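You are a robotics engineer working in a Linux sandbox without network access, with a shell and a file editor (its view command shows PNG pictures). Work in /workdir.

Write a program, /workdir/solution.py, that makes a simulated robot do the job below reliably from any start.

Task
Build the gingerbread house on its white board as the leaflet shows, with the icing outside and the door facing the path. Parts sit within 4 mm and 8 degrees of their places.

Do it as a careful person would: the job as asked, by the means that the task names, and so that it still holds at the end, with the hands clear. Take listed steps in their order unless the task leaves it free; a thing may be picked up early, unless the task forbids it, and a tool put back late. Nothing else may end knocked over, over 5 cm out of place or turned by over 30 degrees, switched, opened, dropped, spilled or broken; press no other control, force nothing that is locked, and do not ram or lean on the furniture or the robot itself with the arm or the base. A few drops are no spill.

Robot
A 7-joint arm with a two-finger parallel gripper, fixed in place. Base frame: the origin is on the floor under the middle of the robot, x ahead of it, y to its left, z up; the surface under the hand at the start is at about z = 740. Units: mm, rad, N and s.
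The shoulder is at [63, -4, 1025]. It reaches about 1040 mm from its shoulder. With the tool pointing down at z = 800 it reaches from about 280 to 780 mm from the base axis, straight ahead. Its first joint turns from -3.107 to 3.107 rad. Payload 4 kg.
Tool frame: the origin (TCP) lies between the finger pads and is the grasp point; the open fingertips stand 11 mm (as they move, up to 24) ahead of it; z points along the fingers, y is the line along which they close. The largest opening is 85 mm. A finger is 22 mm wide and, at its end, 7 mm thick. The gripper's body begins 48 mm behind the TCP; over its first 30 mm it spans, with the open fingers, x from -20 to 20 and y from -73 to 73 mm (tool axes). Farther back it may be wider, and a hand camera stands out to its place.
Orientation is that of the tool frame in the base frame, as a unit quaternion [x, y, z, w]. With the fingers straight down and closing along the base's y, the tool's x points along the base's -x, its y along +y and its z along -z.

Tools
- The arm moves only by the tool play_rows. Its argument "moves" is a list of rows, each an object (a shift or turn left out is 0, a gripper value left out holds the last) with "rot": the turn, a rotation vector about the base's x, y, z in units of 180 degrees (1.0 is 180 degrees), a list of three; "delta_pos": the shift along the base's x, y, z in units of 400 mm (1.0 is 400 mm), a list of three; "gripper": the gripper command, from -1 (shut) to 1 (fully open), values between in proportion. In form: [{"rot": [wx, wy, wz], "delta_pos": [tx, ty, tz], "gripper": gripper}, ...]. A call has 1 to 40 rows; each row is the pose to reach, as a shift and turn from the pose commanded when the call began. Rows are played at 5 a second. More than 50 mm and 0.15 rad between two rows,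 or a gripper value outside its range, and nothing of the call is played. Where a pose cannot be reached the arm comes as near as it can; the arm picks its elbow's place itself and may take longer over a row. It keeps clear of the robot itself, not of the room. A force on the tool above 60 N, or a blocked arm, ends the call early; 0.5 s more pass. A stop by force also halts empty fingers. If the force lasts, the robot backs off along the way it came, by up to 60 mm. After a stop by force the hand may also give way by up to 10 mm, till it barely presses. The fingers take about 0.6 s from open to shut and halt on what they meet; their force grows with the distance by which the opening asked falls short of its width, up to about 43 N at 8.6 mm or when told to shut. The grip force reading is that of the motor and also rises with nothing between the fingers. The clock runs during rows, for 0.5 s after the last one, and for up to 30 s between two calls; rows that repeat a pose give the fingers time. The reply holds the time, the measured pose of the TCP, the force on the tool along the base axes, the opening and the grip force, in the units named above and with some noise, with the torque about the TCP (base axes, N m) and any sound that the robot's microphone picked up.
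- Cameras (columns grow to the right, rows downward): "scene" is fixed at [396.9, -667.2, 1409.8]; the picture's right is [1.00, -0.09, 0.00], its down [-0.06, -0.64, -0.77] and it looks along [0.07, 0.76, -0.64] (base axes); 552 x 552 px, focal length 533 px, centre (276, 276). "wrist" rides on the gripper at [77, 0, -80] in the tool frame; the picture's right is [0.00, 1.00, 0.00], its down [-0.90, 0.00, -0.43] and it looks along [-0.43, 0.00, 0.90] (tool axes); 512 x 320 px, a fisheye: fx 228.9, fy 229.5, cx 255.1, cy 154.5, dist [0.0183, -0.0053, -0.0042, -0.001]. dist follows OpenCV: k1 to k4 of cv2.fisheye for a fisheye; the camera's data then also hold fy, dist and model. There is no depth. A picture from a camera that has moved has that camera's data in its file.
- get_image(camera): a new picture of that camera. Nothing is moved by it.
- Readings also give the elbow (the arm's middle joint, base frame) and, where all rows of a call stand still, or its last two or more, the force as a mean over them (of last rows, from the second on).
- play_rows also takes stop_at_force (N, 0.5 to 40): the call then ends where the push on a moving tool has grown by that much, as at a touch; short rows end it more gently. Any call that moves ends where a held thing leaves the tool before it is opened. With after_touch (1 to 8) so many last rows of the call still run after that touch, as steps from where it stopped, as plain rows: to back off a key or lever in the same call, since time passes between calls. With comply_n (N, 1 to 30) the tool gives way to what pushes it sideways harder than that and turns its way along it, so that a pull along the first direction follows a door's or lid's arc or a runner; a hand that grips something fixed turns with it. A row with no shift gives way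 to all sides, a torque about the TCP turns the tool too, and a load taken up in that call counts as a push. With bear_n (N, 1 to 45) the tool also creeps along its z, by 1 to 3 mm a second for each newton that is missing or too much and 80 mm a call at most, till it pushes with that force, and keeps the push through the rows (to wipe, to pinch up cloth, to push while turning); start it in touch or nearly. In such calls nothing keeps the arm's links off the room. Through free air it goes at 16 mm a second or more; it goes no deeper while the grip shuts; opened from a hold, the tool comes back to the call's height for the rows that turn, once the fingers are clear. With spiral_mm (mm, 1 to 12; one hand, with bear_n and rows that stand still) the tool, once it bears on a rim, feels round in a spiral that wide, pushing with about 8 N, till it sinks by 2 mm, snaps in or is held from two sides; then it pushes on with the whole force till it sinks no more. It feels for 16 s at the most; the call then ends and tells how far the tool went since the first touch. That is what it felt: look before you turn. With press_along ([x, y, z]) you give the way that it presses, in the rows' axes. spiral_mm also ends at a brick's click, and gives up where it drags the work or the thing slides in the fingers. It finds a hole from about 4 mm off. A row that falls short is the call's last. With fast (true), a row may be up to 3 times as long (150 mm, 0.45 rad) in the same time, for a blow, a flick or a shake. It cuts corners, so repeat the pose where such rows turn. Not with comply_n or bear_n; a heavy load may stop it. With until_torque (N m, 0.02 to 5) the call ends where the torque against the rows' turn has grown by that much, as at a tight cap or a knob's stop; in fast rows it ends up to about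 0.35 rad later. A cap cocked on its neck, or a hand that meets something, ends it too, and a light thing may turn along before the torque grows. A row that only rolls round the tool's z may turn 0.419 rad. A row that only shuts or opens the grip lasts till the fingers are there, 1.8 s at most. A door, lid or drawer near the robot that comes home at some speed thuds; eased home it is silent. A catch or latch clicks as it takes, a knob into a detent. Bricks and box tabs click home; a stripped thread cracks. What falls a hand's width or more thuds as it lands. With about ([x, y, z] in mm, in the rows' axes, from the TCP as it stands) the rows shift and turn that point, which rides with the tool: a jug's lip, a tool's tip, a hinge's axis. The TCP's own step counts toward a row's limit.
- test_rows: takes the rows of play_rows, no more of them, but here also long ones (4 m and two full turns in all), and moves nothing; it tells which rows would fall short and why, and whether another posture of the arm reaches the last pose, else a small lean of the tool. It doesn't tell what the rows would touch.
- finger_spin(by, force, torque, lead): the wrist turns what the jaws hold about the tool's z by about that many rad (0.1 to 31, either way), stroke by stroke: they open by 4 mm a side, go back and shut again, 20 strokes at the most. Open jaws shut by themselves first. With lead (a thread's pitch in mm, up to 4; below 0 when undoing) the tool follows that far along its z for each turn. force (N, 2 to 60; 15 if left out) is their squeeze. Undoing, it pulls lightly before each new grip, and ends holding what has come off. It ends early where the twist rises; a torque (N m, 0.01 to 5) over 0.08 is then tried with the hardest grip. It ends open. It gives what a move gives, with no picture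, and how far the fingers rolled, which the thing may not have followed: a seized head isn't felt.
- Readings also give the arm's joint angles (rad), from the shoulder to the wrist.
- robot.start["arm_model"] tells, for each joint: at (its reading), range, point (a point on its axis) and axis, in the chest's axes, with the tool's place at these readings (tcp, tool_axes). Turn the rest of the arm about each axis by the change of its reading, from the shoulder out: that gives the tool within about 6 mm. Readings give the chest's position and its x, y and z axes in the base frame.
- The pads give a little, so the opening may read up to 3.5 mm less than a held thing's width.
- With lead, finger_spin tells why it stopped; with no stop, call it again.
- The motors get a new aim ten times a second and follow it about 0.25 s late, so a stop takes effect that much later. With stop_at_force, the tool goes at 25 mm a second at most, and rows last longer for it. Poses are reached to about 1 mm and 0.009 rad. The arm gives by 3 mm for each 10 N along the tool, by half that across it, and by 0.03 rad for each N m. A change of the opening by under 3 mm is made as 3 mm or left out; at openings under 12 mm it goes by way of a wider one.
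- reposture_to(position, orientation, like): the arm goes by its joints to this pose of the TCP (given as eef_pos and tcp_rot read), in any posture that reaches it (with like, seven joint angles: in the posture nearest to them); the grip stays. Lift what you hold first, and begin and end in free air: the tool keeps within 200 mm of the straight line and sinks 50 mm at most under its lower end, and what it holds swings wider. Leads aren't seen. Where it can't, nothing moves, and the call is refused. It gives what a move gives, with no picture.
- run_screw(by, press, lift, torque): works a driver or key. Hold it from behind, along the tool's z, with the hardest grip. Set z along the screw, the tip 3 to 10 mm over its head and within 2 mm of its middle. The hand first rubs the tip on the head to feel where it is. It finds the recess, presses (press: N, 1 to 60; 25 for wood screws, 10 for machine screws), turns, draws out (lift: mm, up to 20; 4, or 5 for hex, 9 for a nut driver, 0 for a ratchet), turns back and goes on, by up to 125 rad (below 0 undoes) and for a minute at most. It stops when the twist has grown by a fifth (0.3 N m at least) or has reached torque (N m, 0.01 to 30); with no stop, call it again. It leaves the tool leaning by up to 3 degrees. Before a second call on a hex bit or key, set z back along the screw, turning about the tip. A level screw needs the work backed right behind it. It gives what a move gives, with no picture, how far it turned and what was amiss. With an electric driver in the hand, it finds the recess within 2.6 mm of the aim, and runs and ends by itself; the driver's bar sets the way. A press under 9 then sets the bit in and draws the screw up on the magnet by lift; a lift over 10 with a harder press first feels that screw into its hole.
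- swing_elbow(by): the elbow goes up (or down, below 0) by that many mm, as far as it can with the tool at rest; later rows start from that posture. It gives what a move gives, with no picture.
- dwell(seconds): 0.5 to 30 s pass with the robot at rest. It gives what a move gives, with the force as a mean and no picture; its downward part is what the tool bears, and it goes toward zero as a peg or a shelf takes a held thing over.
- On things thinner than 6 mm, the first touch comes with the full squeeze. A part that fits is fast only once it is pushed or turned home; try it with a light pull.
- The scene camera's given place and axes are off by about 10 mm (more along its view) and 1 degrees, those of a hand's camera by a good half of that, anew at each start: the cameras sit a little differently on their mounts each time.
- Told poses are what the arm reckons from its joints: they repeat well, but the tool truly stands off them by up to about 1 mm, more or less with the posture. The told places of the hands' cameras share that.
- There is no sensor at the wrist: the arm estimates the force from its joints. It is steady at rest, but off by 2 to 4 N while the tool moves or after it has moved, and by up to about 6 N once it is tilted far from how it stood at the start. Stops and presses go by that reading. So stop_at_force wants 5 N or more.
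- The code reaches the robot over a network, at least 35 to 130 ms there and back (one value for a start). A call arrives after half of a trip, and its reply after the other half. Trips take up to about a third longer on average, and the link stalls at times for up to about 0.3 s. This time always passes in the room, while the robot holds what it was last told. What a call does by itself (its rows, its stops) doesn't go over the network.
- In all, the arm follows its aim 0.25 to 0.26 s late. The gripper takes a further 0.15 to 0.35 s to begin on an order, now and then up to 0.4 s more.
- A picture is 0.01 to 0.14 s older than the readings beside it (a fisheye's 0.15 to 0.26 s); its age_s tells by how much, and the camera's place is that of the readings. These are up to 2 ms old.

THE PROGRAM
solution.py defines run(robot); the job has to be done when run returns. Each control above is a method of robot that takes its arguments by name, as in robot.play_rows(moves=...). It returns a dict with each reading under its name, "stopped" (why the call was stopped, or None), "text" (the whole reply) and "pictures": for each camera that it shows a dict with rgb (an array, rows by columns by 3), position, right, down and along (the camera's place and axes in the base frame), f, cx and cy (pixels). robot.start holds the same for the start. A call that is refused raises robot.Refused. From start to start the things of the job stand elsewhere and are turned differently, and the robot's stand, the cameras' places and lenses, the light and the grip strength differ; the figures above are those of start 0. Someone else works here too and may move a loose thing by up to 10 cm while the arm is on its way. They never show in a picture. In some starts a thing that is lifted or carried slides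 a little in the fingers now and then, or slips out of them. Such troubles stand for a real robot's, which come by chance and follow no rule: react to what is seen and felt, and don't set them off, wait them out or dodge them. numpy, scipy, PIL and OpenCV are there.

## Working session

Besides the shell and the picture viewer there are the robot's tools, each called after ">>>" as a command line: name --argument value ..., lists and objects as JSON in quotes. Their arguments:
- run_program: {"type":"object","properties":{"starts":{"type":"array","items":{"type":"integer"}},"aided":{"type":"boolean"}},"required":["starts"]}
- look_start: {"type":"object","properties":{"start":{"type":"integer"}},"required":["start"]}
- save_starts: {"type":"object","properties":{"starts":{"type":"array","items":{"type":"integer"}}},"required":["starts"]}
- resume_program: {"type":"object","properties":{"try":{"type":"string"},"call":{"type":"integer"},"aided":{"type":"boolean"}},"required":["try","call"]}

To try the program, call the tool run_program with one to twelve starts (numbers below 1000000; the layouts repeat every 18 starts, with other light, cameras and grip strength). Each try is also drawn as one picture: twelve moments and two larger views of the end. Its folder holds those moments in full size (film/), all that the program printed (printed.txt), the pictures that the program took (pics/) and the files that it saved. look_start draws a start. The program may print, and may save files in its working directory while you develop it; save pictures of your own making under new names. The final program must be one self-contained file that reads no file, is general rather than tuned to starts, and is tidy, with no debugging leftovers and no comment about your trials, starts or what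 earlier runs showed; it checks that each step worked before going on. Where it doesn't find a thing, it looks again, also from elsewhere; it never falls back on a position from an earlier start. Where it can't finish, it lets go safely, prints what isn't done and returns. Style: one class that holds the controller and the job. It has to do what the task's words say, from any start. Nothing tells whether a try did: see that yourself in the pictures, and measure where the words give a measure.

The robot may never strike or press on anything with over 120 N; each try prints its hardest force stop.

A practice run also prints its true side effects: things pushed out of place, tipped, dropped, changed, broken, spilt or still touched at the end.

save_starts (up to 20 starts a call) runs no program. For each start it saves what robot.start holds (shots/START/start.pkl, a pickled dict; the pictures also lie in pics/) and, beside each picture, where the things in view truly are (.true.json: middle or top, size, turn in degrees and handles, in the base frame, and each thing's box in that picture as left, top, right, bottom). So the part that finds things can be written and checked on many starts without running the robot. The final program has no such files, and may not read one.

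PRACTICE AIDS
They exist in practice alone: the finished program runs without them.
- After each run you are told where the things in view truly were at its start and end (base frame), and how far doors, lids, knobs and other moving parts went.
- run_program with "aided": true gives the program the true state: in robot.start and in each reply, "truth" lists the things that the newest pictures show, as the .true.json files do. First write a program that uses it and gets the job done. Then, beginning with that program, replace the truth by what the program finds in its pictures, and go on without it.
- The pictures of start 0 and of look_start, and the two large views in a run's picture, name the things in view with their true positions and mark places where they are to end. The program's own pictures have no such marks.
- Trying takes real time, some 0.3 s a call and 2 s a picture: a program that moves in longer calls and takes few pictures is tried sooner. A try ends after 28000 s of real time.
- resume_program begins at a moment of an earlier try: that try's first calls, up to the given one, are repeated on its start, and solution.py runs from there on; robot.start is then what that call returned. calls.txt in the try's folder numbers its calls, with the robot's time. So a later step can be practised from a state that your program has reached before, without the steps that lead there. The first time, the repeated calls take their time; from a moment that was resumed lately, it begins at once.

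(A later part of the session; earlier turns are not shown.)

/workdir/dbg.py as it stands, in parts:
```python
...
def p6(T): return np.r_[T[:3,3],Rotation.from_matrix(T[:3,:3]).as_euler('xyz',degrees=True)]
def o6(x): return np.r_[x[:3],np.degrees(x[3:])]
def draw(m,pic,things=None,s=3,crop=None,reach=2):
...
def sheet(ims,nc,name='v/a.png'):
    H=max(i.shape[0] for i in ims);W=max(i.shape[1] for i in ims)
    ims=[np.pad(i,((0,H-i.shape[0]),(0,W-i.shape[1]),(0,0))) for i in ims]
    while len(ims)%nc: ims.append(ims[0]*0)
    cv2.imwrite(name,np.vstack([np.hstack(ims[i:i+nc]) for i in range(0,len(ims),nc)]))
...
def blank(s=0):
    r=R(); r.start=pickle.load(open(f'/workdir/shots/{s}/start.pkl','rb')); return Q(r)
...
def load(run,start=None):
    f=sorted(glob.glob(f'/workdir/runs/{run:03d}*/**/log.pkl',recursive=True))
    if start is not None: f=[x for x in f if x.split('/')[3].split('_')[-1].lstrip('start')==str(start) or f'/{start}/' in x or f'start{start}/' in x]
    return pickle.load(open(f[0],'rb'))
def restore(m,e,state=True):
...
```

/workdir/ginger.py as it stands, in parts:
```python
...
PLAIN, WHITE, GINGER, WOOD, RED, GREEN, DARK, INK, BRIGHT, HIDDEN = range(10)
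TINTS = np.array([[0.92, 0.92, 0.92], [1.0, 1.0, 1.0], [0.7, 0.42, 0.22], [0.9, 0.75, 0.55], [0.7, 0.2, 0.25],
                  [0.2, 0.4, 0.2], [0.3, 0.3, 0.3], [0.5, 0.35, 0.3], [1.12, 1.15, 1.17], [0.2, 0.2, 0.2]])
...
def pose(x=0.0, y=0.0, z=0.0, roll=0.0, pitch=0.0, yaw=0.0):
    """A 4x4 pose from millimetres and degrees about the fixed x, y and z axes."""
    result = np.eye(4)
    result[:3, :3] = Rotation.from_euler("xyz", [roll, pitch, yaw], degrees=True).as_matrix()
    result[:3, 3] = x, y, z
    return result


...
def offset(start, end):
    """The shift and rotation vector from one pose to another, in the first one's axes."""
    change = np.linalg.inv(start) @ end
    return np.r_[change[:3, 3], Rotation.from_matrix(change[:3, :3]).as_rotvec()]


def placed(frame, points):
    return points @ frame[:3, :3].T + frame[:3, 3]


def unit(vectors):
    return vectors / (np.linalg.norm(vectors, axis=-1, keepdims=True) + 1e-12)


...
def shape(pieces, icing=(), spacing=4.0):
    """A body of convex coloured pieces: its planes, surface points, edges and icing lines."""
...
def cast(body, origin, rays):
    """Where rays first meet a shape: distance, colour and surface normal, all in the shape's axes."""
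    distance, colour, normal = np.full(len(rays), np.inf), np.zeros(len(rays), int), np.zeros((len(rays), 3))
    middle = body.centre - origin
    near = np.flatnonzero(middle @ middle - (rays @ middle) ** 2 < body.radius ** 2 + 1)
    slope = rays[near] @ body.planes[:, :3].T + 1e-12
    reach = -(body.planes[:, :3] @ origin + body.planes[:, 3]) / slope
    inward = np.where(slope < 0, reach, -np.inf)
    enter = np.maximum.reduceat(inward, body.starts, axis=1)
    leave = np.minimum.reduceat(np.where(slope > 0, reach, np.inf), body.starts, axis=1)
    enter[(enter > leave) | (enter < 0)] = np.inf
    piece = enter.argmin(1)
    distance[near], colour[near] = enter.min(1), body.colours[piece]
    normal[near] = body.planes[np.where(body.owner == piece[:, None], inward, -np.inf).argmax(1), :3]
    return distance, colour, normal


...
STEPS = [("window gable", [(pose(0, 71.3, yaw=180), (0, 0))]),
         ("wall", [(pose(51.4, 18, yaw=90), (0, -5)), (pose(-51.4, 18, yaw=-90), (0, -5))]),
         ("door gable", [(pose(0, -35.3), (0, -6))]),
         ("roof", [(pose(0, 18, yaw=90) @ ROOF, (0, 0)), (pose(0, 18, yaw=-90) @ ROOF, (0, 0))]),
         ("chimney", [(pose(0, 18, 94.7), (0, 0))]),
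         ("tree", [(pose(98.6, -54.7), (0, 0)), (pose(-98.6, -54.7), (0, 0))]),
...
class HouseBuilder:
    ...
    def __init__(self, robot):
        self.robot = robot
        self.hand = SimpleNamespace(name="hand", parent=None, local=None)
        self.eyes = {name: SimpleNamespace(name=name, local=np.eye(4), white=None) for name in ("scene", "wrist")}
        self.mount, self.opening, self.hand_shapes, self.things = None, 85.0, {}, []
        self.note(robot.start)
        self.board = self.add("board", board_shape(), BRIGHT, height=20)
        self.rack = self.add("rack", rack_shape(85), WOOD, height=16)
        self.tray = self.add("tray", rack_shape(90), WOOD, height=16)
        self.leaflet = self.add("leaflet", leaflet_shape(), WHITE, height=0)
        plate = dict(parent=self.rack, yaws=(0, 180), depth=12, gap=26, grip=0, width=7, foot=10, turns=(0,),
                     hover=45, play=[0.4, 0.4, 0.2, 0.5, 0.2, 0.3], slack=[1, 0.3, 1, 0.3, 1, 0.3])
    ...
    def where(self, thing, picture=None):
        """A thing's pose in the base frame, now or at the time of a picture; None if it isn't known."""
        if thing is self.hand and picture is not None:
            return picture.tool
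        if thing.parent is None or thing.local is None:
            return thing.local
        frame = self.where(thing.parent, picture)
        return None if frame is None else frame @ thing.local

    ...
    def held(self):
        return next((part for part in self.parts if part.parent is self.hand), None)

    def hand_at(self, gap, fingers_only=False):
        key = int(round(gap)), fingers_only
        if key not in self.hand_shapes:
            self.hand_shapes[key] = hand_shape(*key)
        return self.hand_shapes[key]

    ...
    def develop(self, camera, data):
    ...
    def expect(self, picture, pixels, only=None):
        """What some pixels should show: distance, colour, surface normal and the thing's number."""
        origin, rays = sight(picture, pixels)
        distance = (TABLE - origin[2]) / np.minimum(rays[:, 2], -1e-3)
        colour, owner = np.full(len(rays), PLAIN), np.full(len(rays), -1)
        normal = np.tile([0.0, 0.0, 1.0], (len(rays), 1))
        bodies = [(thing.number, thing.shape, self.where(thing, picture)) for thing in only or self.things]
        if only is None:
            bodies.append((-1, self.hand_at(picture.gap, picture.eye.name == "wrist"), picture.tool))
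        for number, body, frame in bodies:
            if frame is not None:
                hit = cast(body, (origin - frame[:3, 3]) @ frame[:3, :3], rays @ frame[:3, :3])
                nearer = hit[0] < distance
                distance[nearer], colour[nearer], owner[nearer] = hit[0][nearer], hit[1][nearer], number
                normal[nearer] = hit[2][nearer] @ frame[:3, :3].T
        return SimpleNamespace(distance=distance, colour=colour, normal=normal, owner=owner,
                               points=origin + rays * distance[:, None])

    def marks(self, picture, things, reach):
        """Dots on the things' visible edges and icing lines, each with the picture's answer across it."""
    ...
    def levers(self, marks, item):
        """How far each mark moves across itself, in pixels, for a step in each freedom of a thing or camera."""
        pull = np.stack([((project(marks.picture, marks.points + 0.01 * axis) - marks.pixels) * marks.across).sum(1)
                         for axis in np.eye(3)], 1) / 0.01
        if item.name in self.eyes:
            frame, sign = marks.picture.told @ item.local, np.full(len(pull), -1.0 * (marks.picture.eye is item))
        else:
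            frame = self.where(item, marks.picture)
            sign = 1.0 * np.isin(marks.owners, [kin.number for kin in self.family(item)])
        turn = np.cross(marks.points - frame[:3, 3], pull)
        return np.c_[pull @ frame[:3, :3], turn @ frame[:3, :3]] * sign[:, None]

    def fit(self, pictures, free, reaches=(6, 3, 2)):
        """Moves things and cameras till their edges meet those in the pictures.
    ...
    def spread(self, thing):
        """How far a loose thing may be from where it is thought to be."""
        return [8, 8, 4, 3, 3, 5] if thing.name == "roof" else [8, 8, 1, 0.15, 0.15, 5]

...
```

View /workdir/v/a.png

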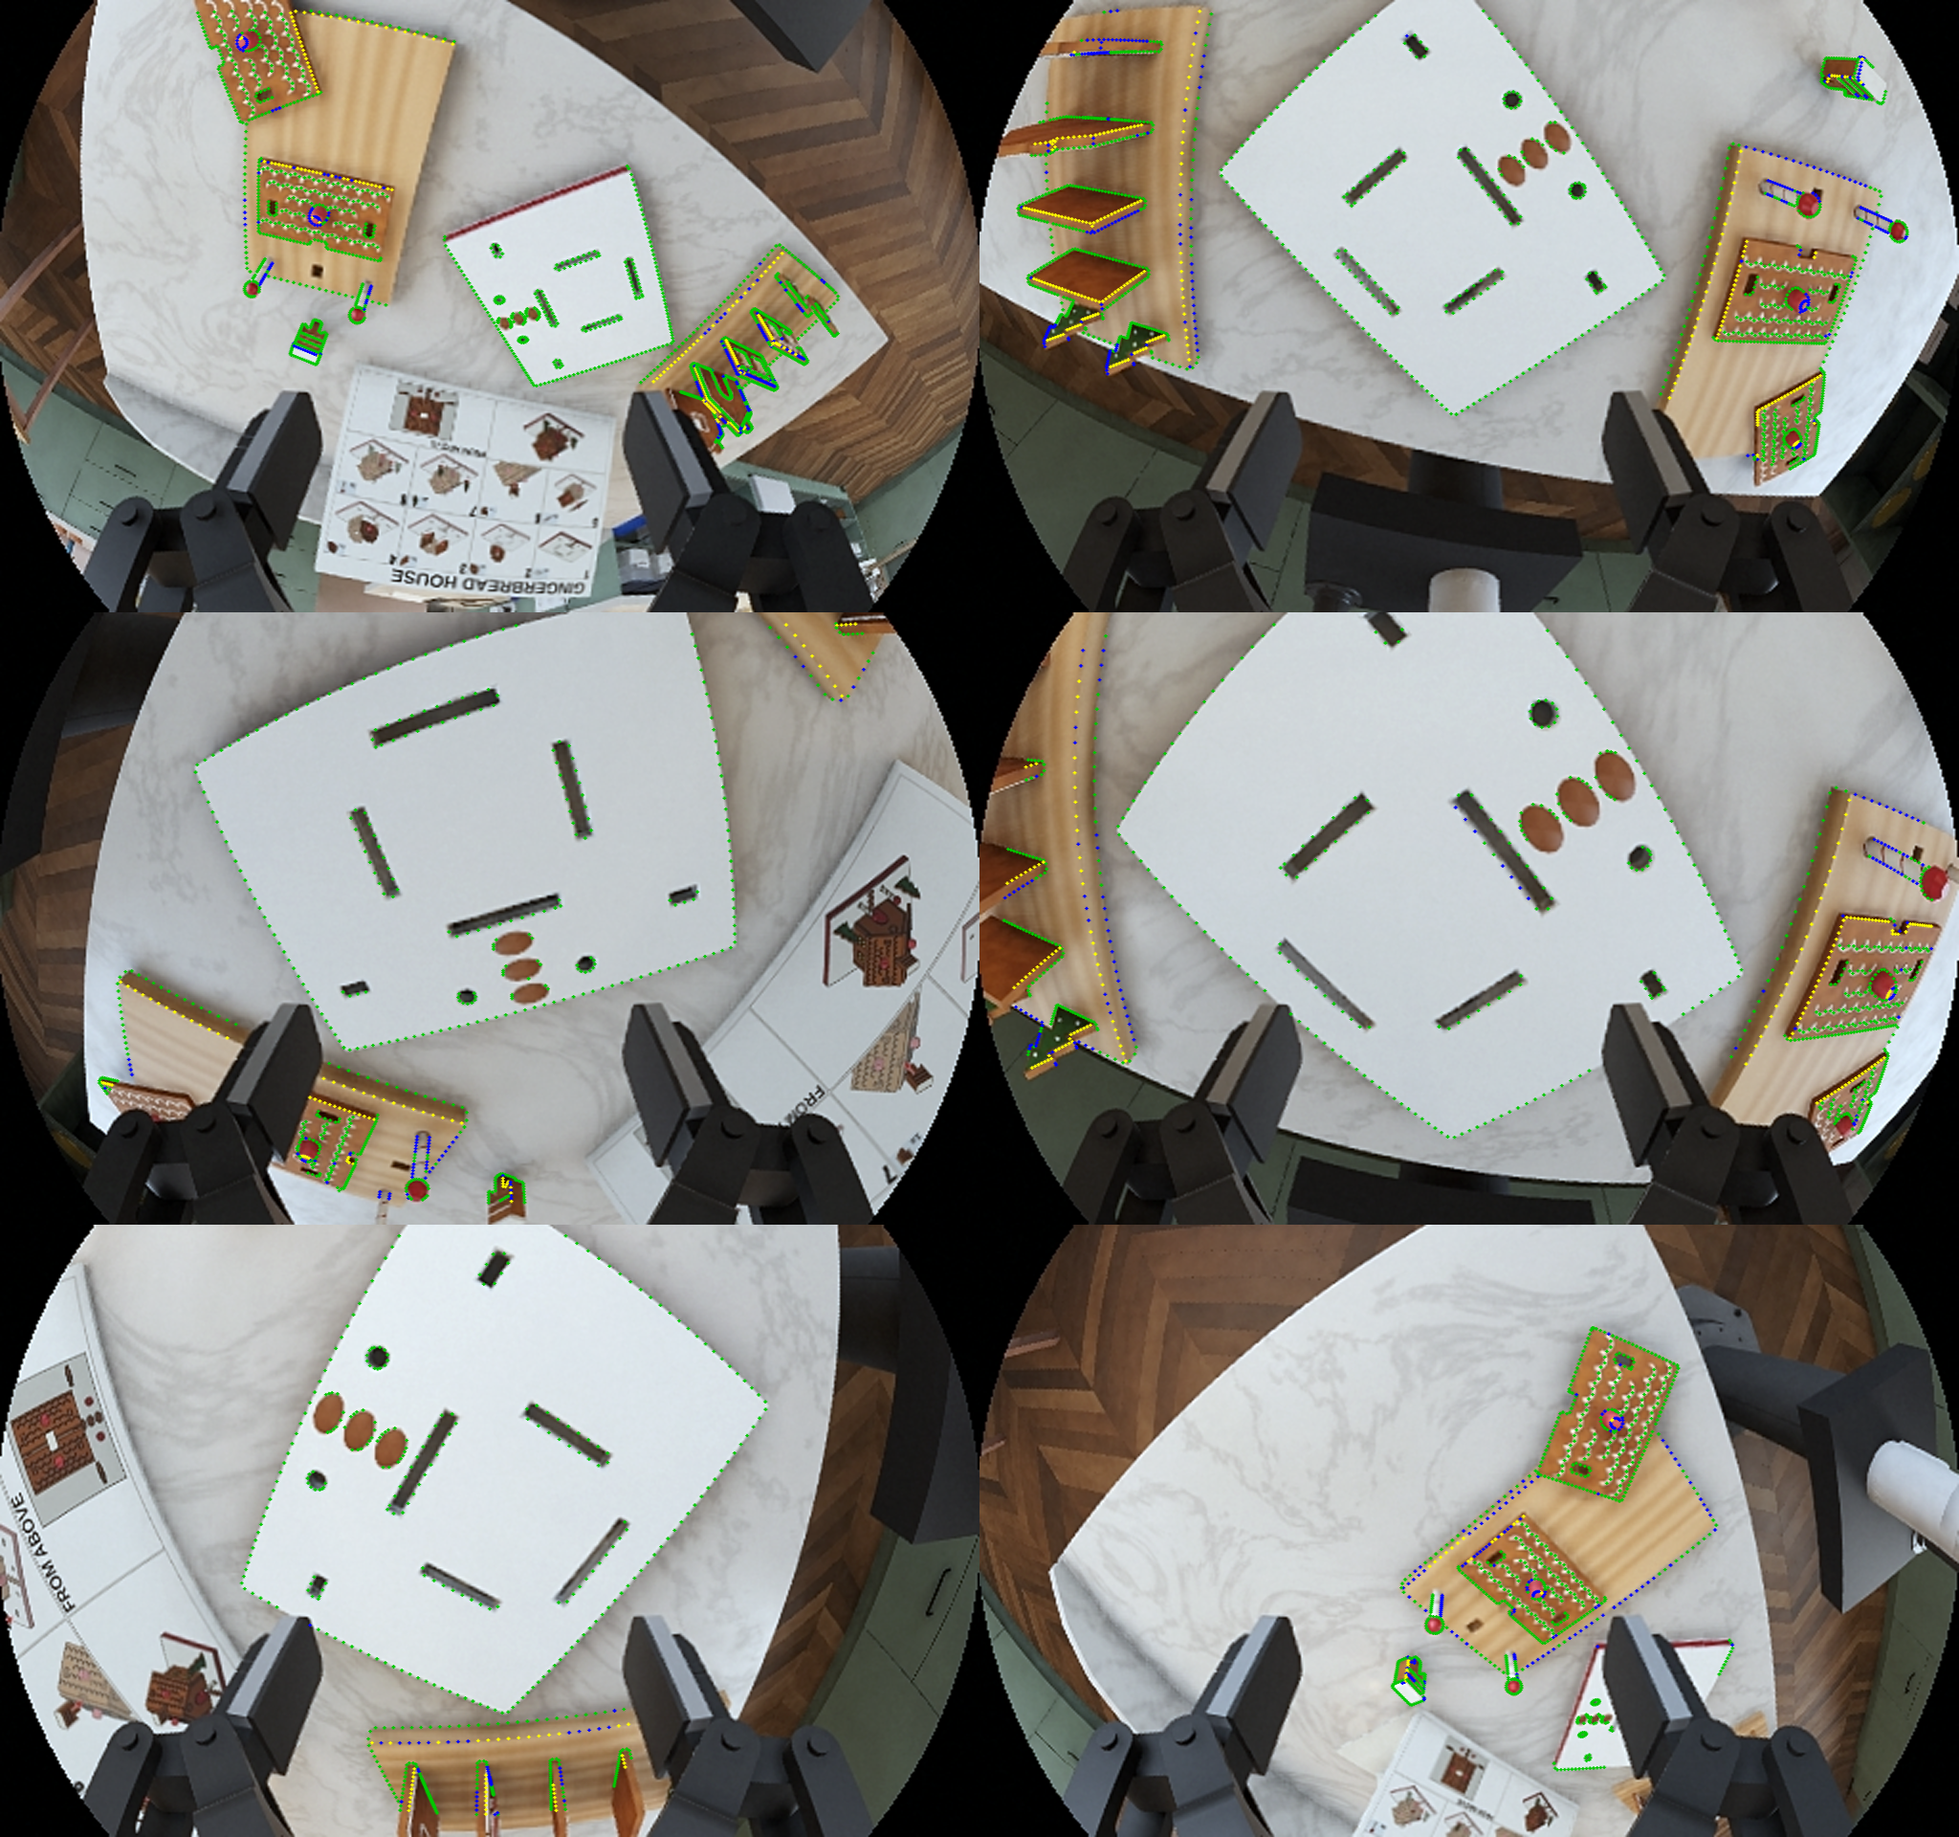

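```bash
cd /workdir && grep -n "" runs/009_start0/calls.txt | sed -n '1,6p;95,135p' | cut -c1-150
cat > solution.py <<'EOF'
import pickle,numpy as np
def run(robot):
    log=[]
    def rows(w,dz=0,n=6):
        r=robot.play_rows(moves=[{"delta_pos":[0,0,dz/400*min(1,(k+1)/3)],"gripper":2*w/85-1} for k in range(n)])
        o=robot.get_image(camera='wrist')
        print(w,dz,r['finger_gap'],r['gripper_force'],r['force'],r['stopped'])
        log.append((w,dz,r['finger_gap'],r['gripper_force'],o['pictures']['wrist']))
    rows(44);rows(17);rows(30);rows(15.5);rows(30);rows(13);rows(30);rows(11);rows(30);rows(0);rows(0);rows(30);rows(44)
    pickle.dump(log,open('log.pkl','wb'))
EOF
```

```text
1:1 9.0 s play_rows
2:2 17.6 s play_rows
3:3 22.2 s play_rows
4:4 22.3 s get_image
5:5 32.8 s play_rows
6:6 35.8 s play_rows
95:95 224.3 s play_rows
96:96 226.3 s play_rows
97:97 226.4 s get_image
98:98 228.2 s play_rows
99:99 229.7 s play_rows
100:100 229.8 s get_image
101:101 230.9 s play_rows
102:102 233.5 s play_rows
103:103 235.8 s play_rows
104:104 237.4 s play_rows
105:105 237.5 s get_image
106:106 240.1 s play_rows
107:107 249.1 s play_rows
108:108 256.1 s play_rows
109:109 256.2 s get_image
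110:110 258.6 s play_rows
111:111 258.8 s get_image
112:112 261.0 s play_rows
113:113 261.1 s get_image
114:114 262.8 s play_rows
115:115 262.9 s get_image
116:116 267.3 s play_rows
117:117 267.4 s get_image
118:118 269.5 s play_rows
119:119 270.5 s play_rows
120:120 270.6 s get_image
121:121 271.8 s play_rows
122:122 274.8 s play_rows
123:123 274.9 s get_image
124:124 276.8 s play_rows
125:125 278.1 s play_rows
126:126 278.2 s get_image
127:127 280.3 s play_rows
128:128 281.3 s play_rows
129:129 281.4 s get_image
130:130 282.6 s play_rows
131:131 285.7 s play_rows
132:132 285.8 s get_image
133:133 287.6 s play_rows
134:134 289.0 s play_rows
135:135 289.1 s get_image
```

>>> resume_program --try "009_start0" --call 111

```text
start 0: the program ran to its end; ended at 289 s after 26 calls; force stops 0; side effects: none; picture: runs/010_start0/film.png
truly, at the start (base frame, mm): slotted house board middle [532.0, 155.0, 750.0], turned 55.0 degrees; gingerbread window gable middle [602.0, 445.0, 807.0], turned -86.0 degrees; gingerbread door gable middle [542.0, 442.0, 807.0], turned -86.0 degrees; gingerbread wall middle [482.0, 438.0, 783.0], turned -86.0 degrees; gingerbread roof middle [564.0, -139.0, 768.0], turned -77.0 degrees; gingerbread fir tree middle [360.0, 472.0, 784.0], turned -86.0 degrees; peppermint stick middle [634.0, -62.0, 781.0], turned -77.0 degrees; gingerbread wall middle [422.0, 434.0, 783.0], turned -86.0 degrees; gingerbread roof middle [426.0, -261.0, 768.0], turned -138.0 degrees; gingerbread fir tree middle [365.0, 388.0, 784.0], turned -86.0 degrees; peppermint stick middle [661.0, -179.0, 781.0], turned -77.0 degrees; gingerbread chimney middle [749.0, -99.0, 767.0], turned -90.0 degrees; wall rack middle [482.0, 438.0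, 748.0], turned -86.0 degrees
truly, at the end (base frame, mm): slotted house board middle [532.0, 155.0, 750.0], turned 55.0 degrees; gingerbread window gable middle [473.0, 195.0, 811.0], turned -124.0 degrees; gingerbread door gable middle [561.0, 135.0, 811.0], turned 56.0 degrees; gingerbread wall middle [546.0, 207.0, 787.0], turned 146.0 degrees; gingerbread roof middle [564.0, -138.0, 768.0], turned -80.0 degrees; gingerbread fir tree middle [360.0, 472.0, 784.0], turned -86.0 degrees; peppermint stick middle [636.0, -63.0, 781.0], turned -71.0 degrees; gingerbread wall middle [488.0, 123.0, 787.0], turned -34.0 degrees; gingerbread roof middle [427.0, -257.0, 768.0], turned -137.0 degrees; gingerbread fir tree middle [365.0, 388.0, 784.0], turned -86.0 degrees; peppermint stick middle [660.0, -176.0, 781.0], turned -73.0 degrees; gingerbread chimney middle [749.0, -99.0, 767.0], turned -90.0 degrees; roof rack middle [525.0, -145.0, 748.0], turned -77.0 degrees; leaflet middle [843.0, 197.0, 873.0], turned -80.0 degrees
44 0 44.1 0.1 [0.0, 0.1, -1.2] None
17 0 18.3 4.9 [1.0, -0.7, -2.5] None
30 0 30.0 0.1 [1.1, -0.5, -1.9] None
15.5 0 18.3 11.4 [0.4, 0.3, -2.4] None
30 0 29.6 0.0 [0.5, 0.2, -2.5] None
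13 0 17.9 18.9 [0.6, 0.3, -2.4] None
30 0 30.0 0.0 [0.5, 0.3, -2.5] None
11 0 17.9 25.3 [0.6, 0.5, -2.4] None
30 0 30.0 0.0 [0.5, 0.5, -2.6] None
0 0 17.6 42.5 [0.5, 0.4, -2.0] None
0 0 17.6 42.8 [0.5, 0.5, -2.1] None
30 0 30.4 0.1 [0.4, 0.6, -2.5] None
44 0 44.5 0.0 [0.4, 0.4, -2.4] None
```

```bash
cd /workdir && cat > t12.py <<'EOF'
from dbg import *
L=pickle.load(open('runs/010_start0/log.pkl','rb'))
ims=[]
for w,dz,g,f,p in L:
    rgb=p['rgb'].astype(float); row=rgb[140:146].mean(0); r=np.log(row[:,0]/row[:,2]); 
    br=row[:,1]; d=np.abs(np.gradient(gaussian_filter1d(br,0.8)))
    def sub(a,b):
        k=a+d[a:b].argmax(); return k+0.5*(d[k-1]-d[k+1])/(d[k-1]-2*d[k]+d[k+1])
    row=rgb[172:180].mean(0); br=row[:,1]; d=np.abs(np.gradient(gaussian_filter1d(br,0.8)))
    a,b=sub(112,133),sub(357,378)
    print(w,g,f,round(a,1),round(b,1),round(b-a,1))
    ims.append(cv2.resize(p['rgb'][100:270,100:400,::-1],None,fx=1.6,fy=1.6))
sheet(ims,4)
EOF
python t12.py
```

```text
44 44.1 0.1 124.8 374.7 250.0
17 18.3 4.9 126.0 352.9 226.9
30 30.0 0.1 126.2 354.1 227.9
15.5 18.3 11.4 126.2 358.4 232.2
30 29.6 0.0 127.2 359.0 231.8
13 17.9 18.9 129.6 374.6 245.0
30 30.0 0.0 127.4 359.3 231.9
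11 17.9 25.3 130.0 375.0 245.0
30 30.0 0.0 127.3 359.0 231.7
0 17.6 42.5 131.1 365.9 234.8
0 17.6 42.8 131.1 366.0 234.9
30 30.4 0.1 127.3 359.2 231.9
44 44.5 0.0 127.3 359.3 232.0
```

View /workdir/v/a.png

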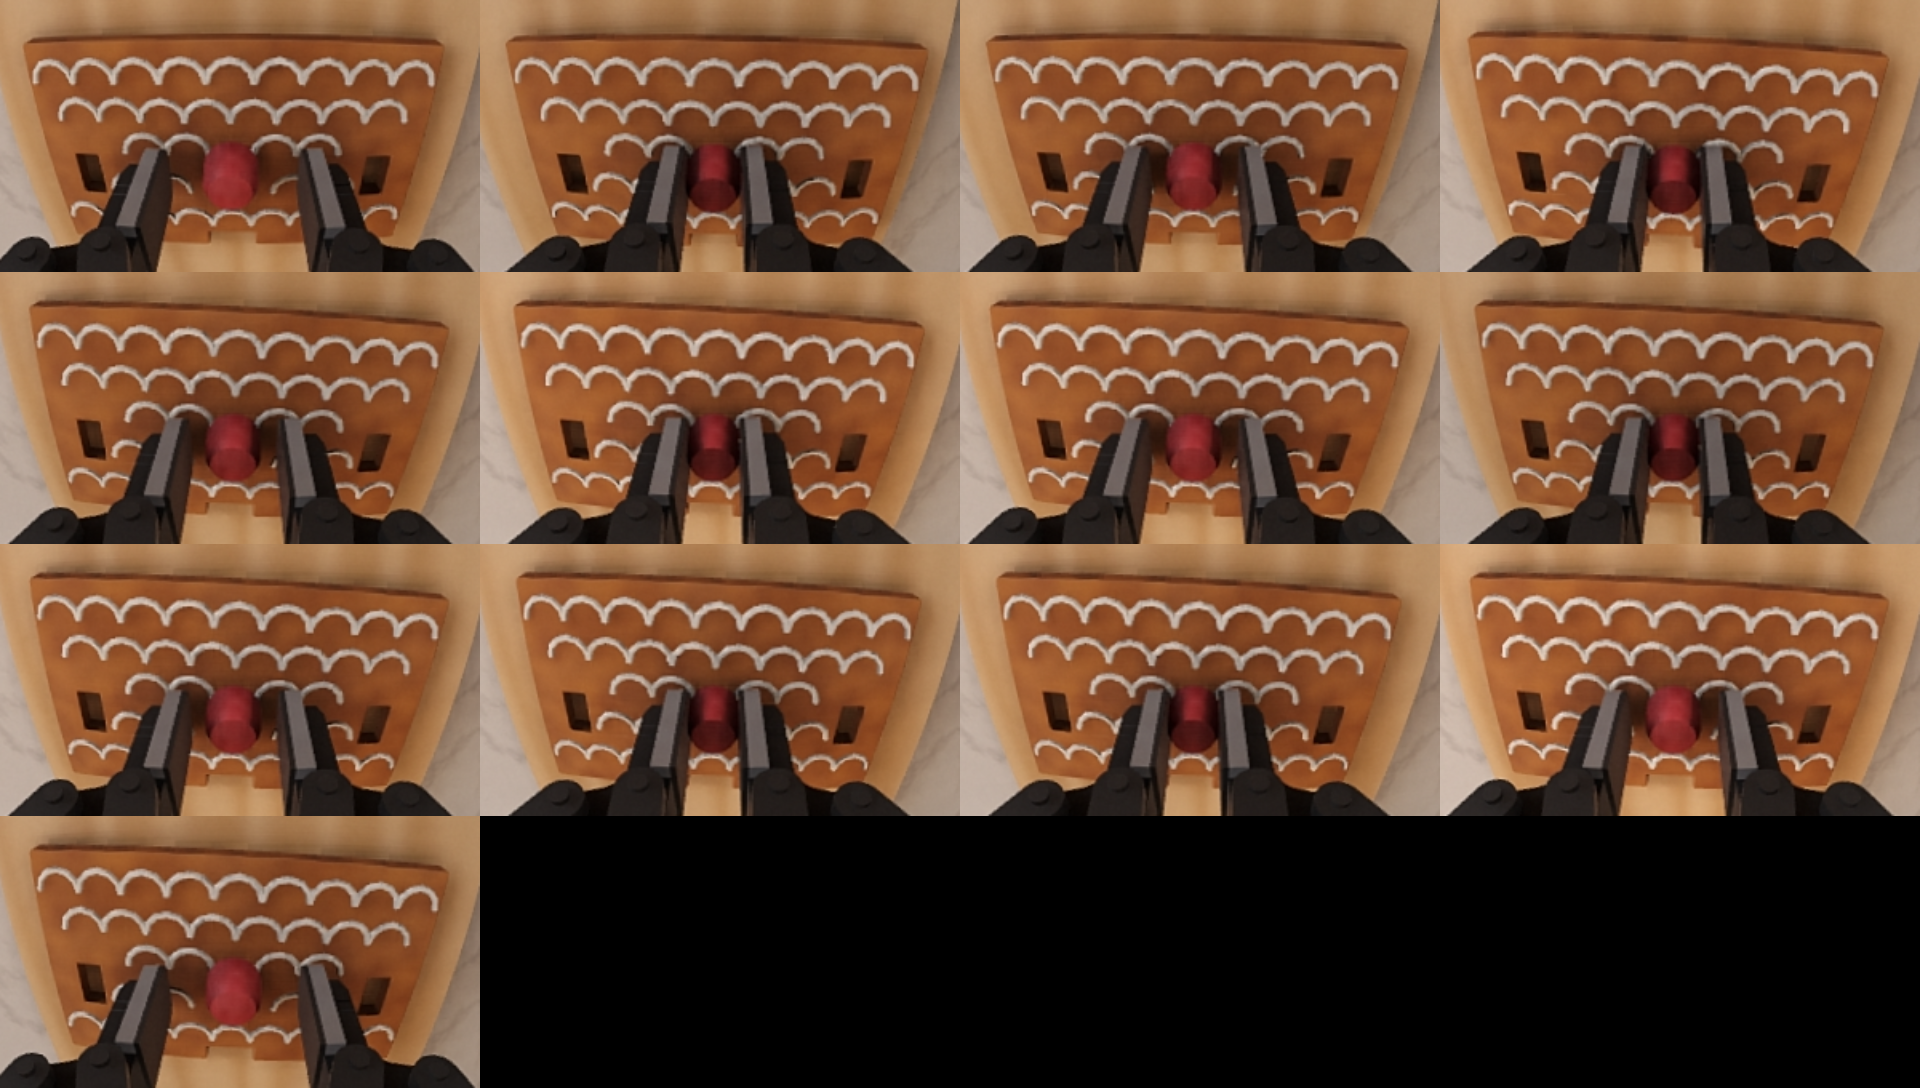

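```bash
cd /workdir && cat > t12.py <<'EOF'
from dbg import *
L9=load(9); m=blank(0); restore(m,L9[41])
L=pickle.load(open('runs/010_start0/log.pkl','rb'))
eye=m.eyes['wrist']; eye.local=pose(5.17,-2.44,2.67,-.17,.19,.28)
roof=m.parts[7]; other=m.parts[6]
print(p6(roof.local),p6(other.local))
base=roof.shape
import copy
def scaled(s):
    b=copy.deepcopy(base); S=np.array([s,1,1])
    b.corners=b.corners*S; b.edges[:,:3]*=S; b.icing[:,:3]*=S; b.planes[:,:3]/=S
    return b
for w,dz,g,f,p in L:
    m.reply['finger_gap']=g
    pic=m.develop('wrist',p)
    res=[]; l0=roof.local
    for s in (1.01,1,.99,.98,.97,.96,.95):
        roof.shape=scaled(s); roof.local=l0
        sh=m.fit([pic],[(roof,[3,3,3,3,3,3])],(6,3,2))[0]
        k=m.marks(pic,[roof],2); sc=(k.merit*np.exp(-.5*(k.spot/.5)**2)).max(1)@k.trust/k.trust.sum()
        res.append((sc,s,roof.local))
    sc,s,roof.local=max(res,key=lambda r:r[0]); roof.shape=scaled(s)
    m.fit([pic],[(m.tray,[5,5,.1,.1,.1,2]),(other,[5,5,.1,.1,.1,2])],(8,5,3,2))
    print(w,g,f,s,np.array([r[0] for r in res]),p6(roof.local),p6(m.tray.local)[[0,1,5]],p6(other.local)[[0,1,5]])
EOF
python t12.py
```

```text
[ 564.35 -138.15  755.97   -0.37    0.58  -75.97] [ 425.49 -262.34  756.43   -0.26    0.07 -137.18]
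44 44.1 0.1 1 [0.69 0.71 0.69 0.57 0.46 0.4  0.39] [ 564.37 -138.17  756.43    0.03    0.28  -77.  ] [ 522.54 -146.94  -76.38] [ 426.06 -259.76 -137.97]
17 18.3 4.9 0.99 [0.66 0.73 0.76 0.69 0.58 0.49 0.47] [ 564.04 -136.85  757.77    0.04    0.38  -77.29] [ 526.11 -152.1   -78.03] [ 426.22 -262.27 -139.23]
30 30.0 0.1 1 [0.7  0.73 0.71 0.57 0.46 0.38 0.35] [ 564.3  -136.79  756.61    0.11    0.32  -77.33] [ 526.58 -151.84  -78.1 ] [ 426.41 -261.99 -139.2 ]
15.5 18.3 11.4 0.98 [0.61 0.68 0.73 0.75 0.64 0.53 0.43] [ 564.09 -136.71  758.12   -0.14   -0.12  -79.21] [ 524.23 -143.72  -78.11] [ 426.37 -255.77 -137.1 ]
30 29.6 0.0 1 [0.69 0.73 0.7  0.57 0.47 0.41 0.37] [ 564.31 -136.81  756.37   -0.      0.36  -79.29] [ 523.13 -143.4   -76.97] [ 426.45 -255.19 -137.06]
13 17.9 18.9 0.98 [0.59 0.63 0.7  0.75 0.74 0.64 0.51] [ 564.46 -136.69  756.1     0.23    0.43  -79.36] [ 522.62 -143.46  -76.93] [ 426.42 -255.08 -137.1 ]
30 30.0 0.0 1 [0.7  0.73 0.7  0.58 0.48 0.42 0.38] [ 564.27 -136.71  756.42    0.01    0.39  -79.32] [ 523.24 -143.32  -77.03] [ 426.43 -255.24 -137.06]
11 17.9 25.3 0.97 [0.55 0.6  0.64 0.71 0.75 0.7  0.57] [ 564.24 -136.71  756.51    0.01    0.46  -79.38] [ 522.9  -143.45  -77.01] [ 426.45 -255.3  -137.02]
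30 30.0 0.0 1 [0.69 0.73 0.69 0.57 0.47 0.41 0.37] [ 564.27 -136.68  756.42    0.04    0.39  -79.33] [ 523.48 -143.34  -77.  ] [ 426.44 -255.33 -137.02]
0 17.6 42.5 0.96 [0.51 0.54 0.59 0.63 0.7  0.74 0.71] [ 564.33 -136.87  756.45    0.09    0.41  -79.42] [ 523.52 -143.65  -77.09] [ 426.49 -255.68 -137.03]
0 17.6 42.8 0.96 [0.51 0.54 0.59 0.63 0.7  0.75 0.71] [ 564.33 -136.8   756.45    0.08    0.41  -79.44] [ 523.   -143.67  -77.06] [ 426.51 -255.59 -137.04]
30 30.4 0.1 1 [0.7  0.74 0.69 0.58 0.48 0.41 0.37] [ 564.37 -136.78  756.51    0.07    0.34  -79.35] [ 523.51 -143.61  -77.09] [ 426.58 -255.61 -137.05]
44 44.5 0.0 1 [0.7  0.74 0.69 0.58 0.49 0.42 0.39] [ 564.28 -136.78  756.48    0.04    0.31  -79.37] [ 523.26 -143.64  -77.11] [ 426.51 -255.62 -137.03]
```

```bash
cd /workdir && cat > t13.py <<'EOF'
from dbg import *
from scipy.optimize import minimize
L=load(9); m=blank(0)
restore(m,L[11])
eye=m.eyes['wrist']; eye.local=pose(5.17,-2.44,2.67,-.17,.19,.28)
pics=[restore(m,L[i],False) for i in range(0,11)]
m.leaflet.local=None
loose=[m.board,m.rack,m.tray,m.parts[6],m.parts[7],m.parts[8]]
m.fit(pics,[(t,[10,10,1,.1,.1,3]) for t in loose],(8,5,3,2))
# residual per edge of the racks
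for t in (m.rack,m.tray):
    print(t.name,p6(t.local))
    for i,p in enumerate(pics):
        k=m.marks(p,[t],6)
        if k is None: continue
        loc=placed(np.linalg.inv(t.local),k.points); best=k.spot[np.arange(len(k.spot)),k.merit.argmax(1)]
        lev=m.levers(k,t); out=[]
        hw=t.shape.corners[:,0].max()
        for nm,ax,v in (('x-',0,-hw),('x+',0,hw),('y-',1,-150),('y+',1,150)):
            for z in (0,-16):
                s=(np.abs(loc[:,ax]-v)<.1)&(np.abs(loc[:,2]-z)<.1)&(k.merit.max(1)>.3)
                if s.sum()>5: out.append(f"{nm}{z}{'c' if np.median(k.trust[s])<1 else ''}:{np.median(best[s]/lev[s,ax]):.1f}")
        print('  ',i,*out)
ims=[]
for i in (11,12,13,14):
    p=restore(m,L[i]); eye.local=pose(5.17,-2.44,2.67,-.17,.19,.28); m.fit([p],[(m.rack,[8,8,1,.1,.1,3])],(8,4,2)); print(p6(m.rack.local)); ims.append(draw(m,p,s=2))
sheet(ims,2)
EOF
python t13.py
```

```text
rack [481.65 438.14 756.02   0.01  -0.15 -86.4 ]
   0 x-0:0.1 x+0c:16.9 x+-16:0.1 y--16:-1.9
   1 x-0:-1.1 x+0c:6.1 x+-16:1.0 y-0:-0.6
   2 x+0c:6.7 x+-16:0.8 y+0:0.9
   3 x+0c:5.8 x+-16:1.9 y-0:-8.3
   4 x+0c:-0.1 x+-16:-0.3 y+0:0.8
   6 x-0:-4.7 x+0c:20.2 x+-16:-2.9 y-0:-0.6 y+0:1.2
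   7 x-0:-0.2 x+0c:3.9 x+-16:0.7 y-0:-1.2 y+0:0.2
   8 x-0:1.4 x+0c:26.4 x+-16:0.4 y-0:2.1 y+0:0.7
   9 x-0:-0.4 x+0c:22.0 x+-16:-0.2 y-0:-0.6 y+0:0.1
   10 x-0:-0.2 x+0c:30.7 x+-16:0.4 y--16:-1.7 y+0:-0.1
tray [ 524.8  -146.21  757.62   -0.23    0.    -77.5 ]
   0 x+0:-0.5 y-0c:0.4 y--16:-0.8 y+0:-0.4
   1 x-0c:-0.4 x--16:-0.2 x+0:-11.2 y+0:5.2
   2 x-0c:-0.1 x--16:-0.1 y-0:1.3 y+0:2.0
   3 x-0c:-0.0 x--16:-0.4 y+0:1.9
   5 x-0:-2.6 x+0c:7.1 x+-16:1.5 y-0:-2.6 y+0:1.2
   6 x-0:-2.2 x+0:-2.8 y-0:-2.5 y+0:0.6
   7 x-0c:-1.0 x--16:-2.7 y+0:0.0
   8 x-0:-0.9 x+0:-1.4 y+0:1.5
   9 x-0:-1.7 x+0:-2.0 y-0:-2.9 y+0:-0.1
   10 x-0:-0.5 x+0c:5.8 x+-16:1.5 y-0c:-0.2 y--16:-0.1 y+0:-0.0
[482.89 438.5  758.27   0.37  -0.04 -86.21]
[482.28 437.37 756.93   0.35  -0.15 -86.17]
[482.08 437.72 756.72   0.16  -0.33 -86.08]
[482.53 437.16 756.92   0.26  -0.52 -85.98]
```

View /workdir/v/a.png

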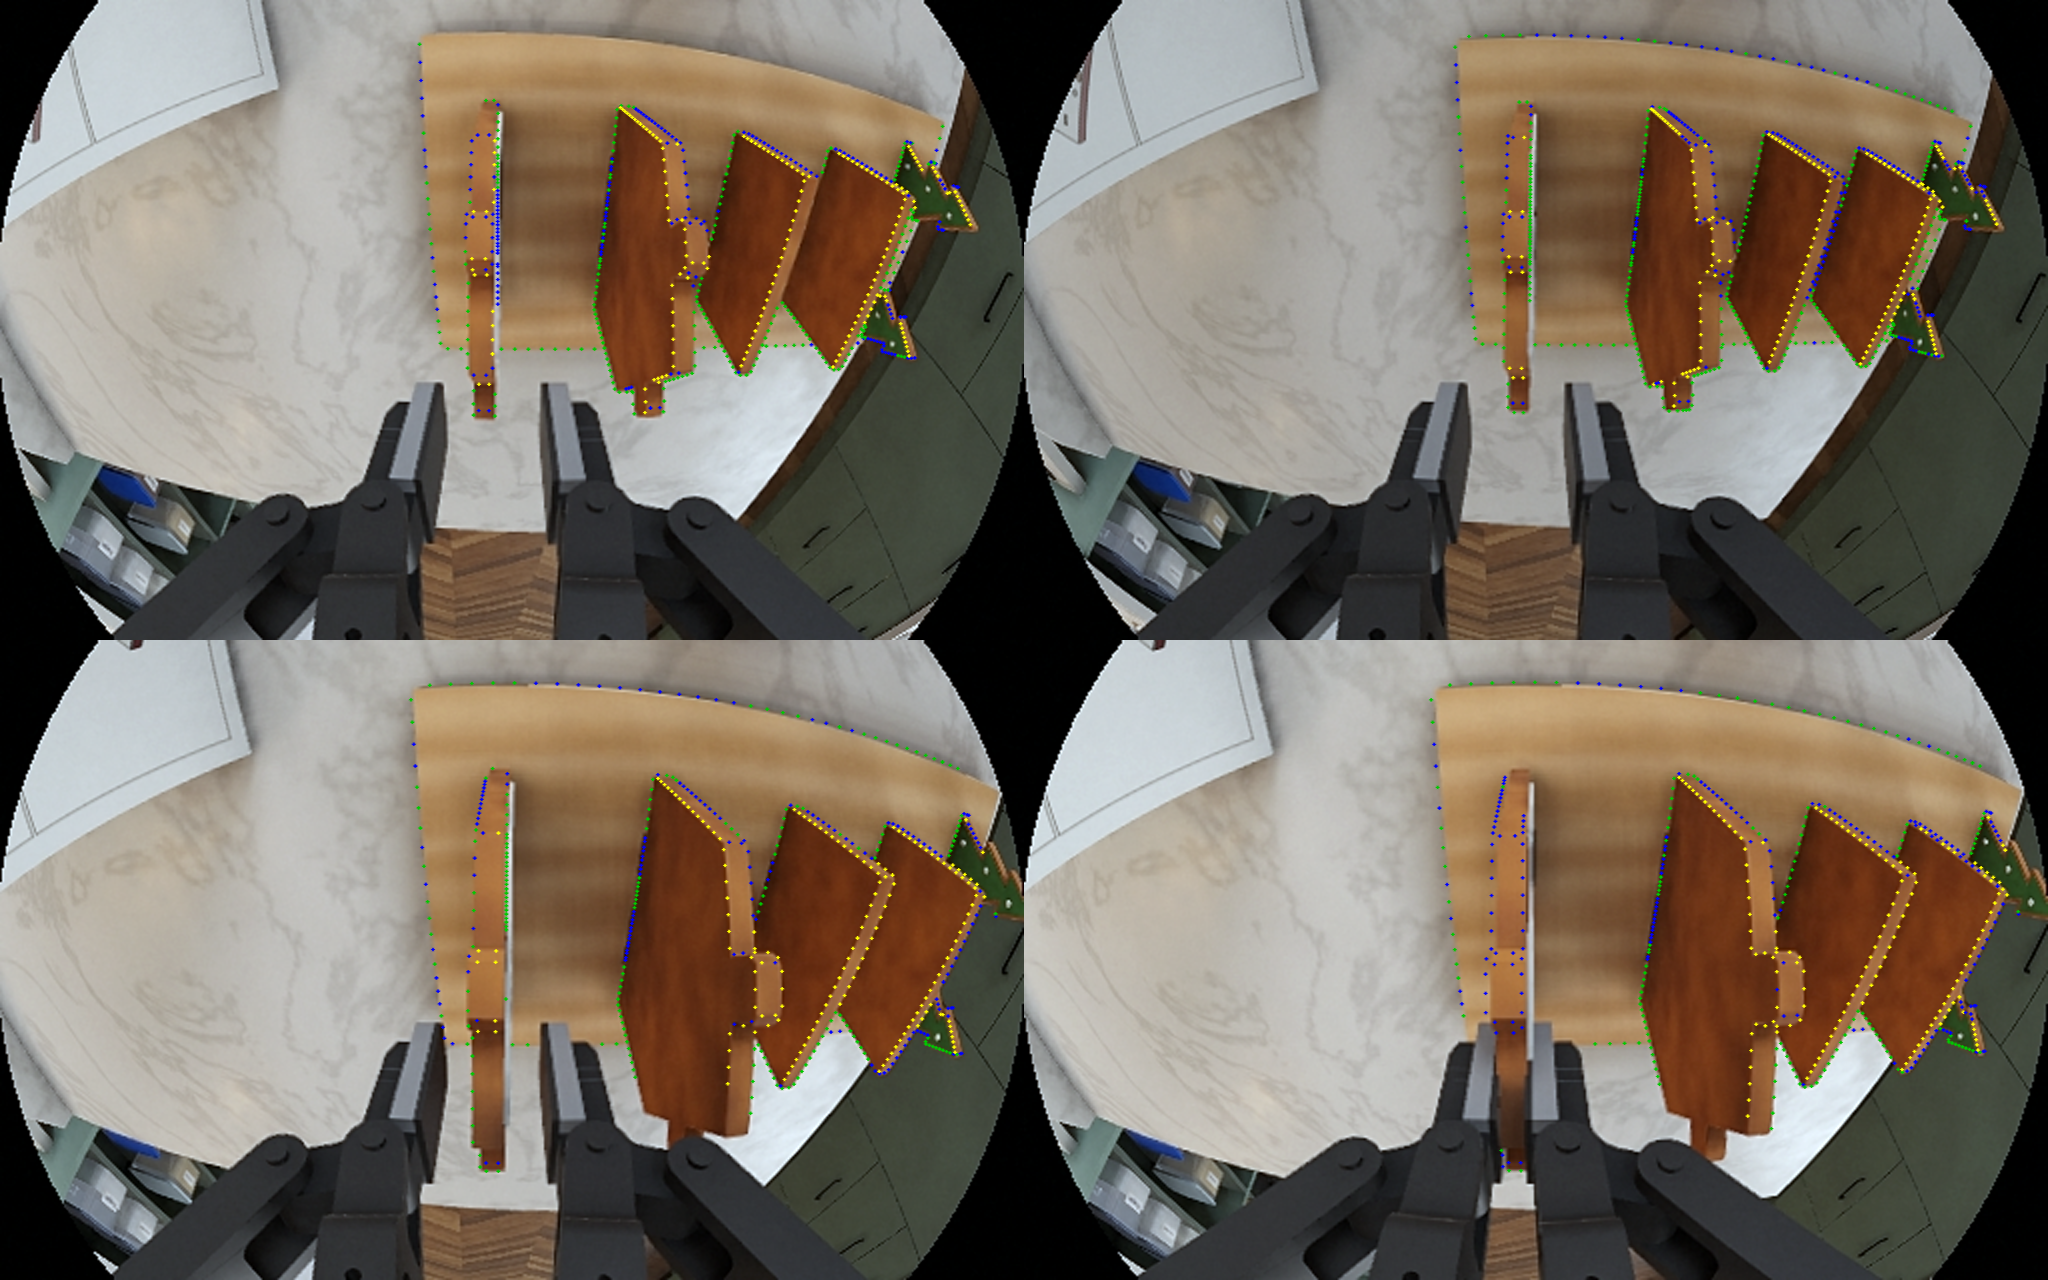

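```bash
cd /workdir && cp ginger.py old/ginger_v1.py && python - <<'EOF'
import re
s=open('ginger.py').read()
def rep(a,b,n=1):
    global s
    assert s.count(a)>=1,a
    if n==1: assert s.count(a)==1,(s.count(a),a)
    s=s.replace(a,b)
rep("[0.9, 0.75, 0.55]","[1.05, 0.87, 0.6]")
rep('''        self.eyes = {name''','''        self.pinch = SimpleNamespace(name="pinch", local=np.eye(4))
        self.eyes = {name''')
rep('''            return picture.tool
''','''            return picture.tool @ np.diag([1, 1 - self.pinch.local[1, 3] / 100, 1, 1])
''')
rep('''            bodies.append((-1, self.hand_at(picture.gap, picture.eye.name == "wrist"), picture.tool))
        for number, body, frame in bodies:
            if frame is not None:
                hit = cast(body, (origin - frame[:3, 3]) @ frame[:3, :3], rays @ frame[:3, :3])
''','''            bodies.append((-1, self.hand_at(picture.gap, picture.eye.name == "wrist"), picture.tool))
        for number, body, frame in bodies:
            if frame is not None:
                inverse = np.linalg.inv(frame)
                hit = cast(body, placed(inverse, origin), rays @ inverse[:3, :3].T)
''')
rep("near = np.flatnonzero(middle @ middle - (rays @ middle) ** 2 < body.radius ** 2 + 1)","near = np.flatnonzero(middle @ middle - (unit(rays) @ middle) ** 2 < body.radius ** 2 + 1)")
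rep('''        if item.name in self.eyes:
            frame, sign''','''        if item is self.pinch:
            frame = marks.picture.tool
            sign = (marks.owners == self.held().number) * ((frame[:3, 3] - marks.points) @ frame[:3, 1]) / 100
        elif item.name in self.eyes:
            frame, sign''')
open('ginger.py','w').write(s)
EOF
python t13.py | head -24
cat > t14.py <<'EOF'
from dbg import *
L=load(9); m=blank(0)
E=pose(5.17,-2.44,2.67,-.17,.19,.28)
restore(m,L[42]); m.eyes['wrist'].local=E; roof=m.held()
for i in range(42,50):
    pic=restore(m,L[i],False)
    sh=m.fit([pic],[(roof,roof.slack),(m.pinch,[0,3,0,0,0,0])],(6,3,2))
    t=[t for t in L[i]['truth'] if 'roof' in t['name'] and t['name']!='roof rack']
    c=placed(m.where(roof),roof.shape.centre); t=min(t,key=lambda t:np.linalg.norm(c-t['centre']))
    sb=m.fit([pic],[(m.board,m.spread(m.board))],(6,3,2))
    print(i,np.array(sh),round(m.pinch.local[1,3],2),p6(roof.local),c-t['centre'],sb,p6(m.board.local),o6(offset(m.board.local@STEPS[3][1][1][0],m.where(roof))))
EOF
python t14.py
```

```text
rack [481.65 438.17 756.05   0.01  -0.16 -86.4 ]
   0 x-0:-0.1 x+0c:17.0 x+-16:0.1 y--16:-1.5
   1 x-0:-1.1 x+0c:6.1 x+-16:-0.0 y-0:-0.5
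   2 x+0c:6.8 x+-16:0.3 y+0:0.5
   3 x+0c:5.9 x+-16:-0.2 y-0:-8.2
   4 x+0c:-0.0 x+-16:-0.7 y+0:0.7
   6 x-0:-4.7 x+0c:20.2 x+-16:-2.7 y-0:-0.6 y+0:1.1
   7 x-0:-0.4 x+0c:4.0 x+-16:0.6 y-0:0.1 y+0:0.4
   8 x-0:0.7 x+0c:26.3 x+-16:0.3 y-0:0.5 y+0:0.7
   9 x-0:-0.8 x+0c:22.3 x+-16:-0.7 y-0:-0.5 y+0:0.2
   10 x-0:-0.7 x+0c:30.9 x+-16:0.1 y--16:-1.4 y+0:-0.1
tray [ 525.14 -146.55  757.29   -0.14   -0.    -77.36]
   0 x+0:-0.3 y-0c:0.3 y--16:-0.7 y+0:-0.5
   1 x-0c:-0.6 x--16:-0.2 x+0:-1.3 y+0:2.6
   2 x-0c:-0.1 x--16:0.1 y-0:0.6 y+0:0.9
   3 x-0c:0.0 x--16:0.0 y+0:1.2
   5 x-0:2.4 x+0c:6.8 x+-16:1.1 y-0:-1.2 y+0:0.8
   6 x-0:-2.6 x+0:-1.6 y-0:-0.6 y+0:0.4
   7 x-0c:-1.0 x--16:-1.7 y+0:-0.3
   8 x-0:-1.5 x+0:-0.2 y+0:0.5
   9 x-0:-2.1 x+0:-0.9 y-0:-2.1 y+0:-0.2
   10 x-0:1.1 x+0c:5.4 x+-16:1.1 y-0c:-0.2 y--16:0.0 y+0:-0.0
[482.72 438.62 758.12   0.32  -0.04 -86.2 ]
[482.19 437.51 756.85   0.32  -0.15 -86.19]Traceback (most recent call last):
  File "/workdir/t14.py", line 7, in <module>
    sh=m.fit([pic],[(roof,roof.slack),(m.pinch,[0,3,0,0,0,0])],(6,3,2))
  File "/workdir/ginger.py", line 572, in fit
    numbers = {kin.number for item, _ in free
               ^^^^^^^^^^
AttributeError: 'types.SimpleNamespace' object has no attribute 'number'
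```

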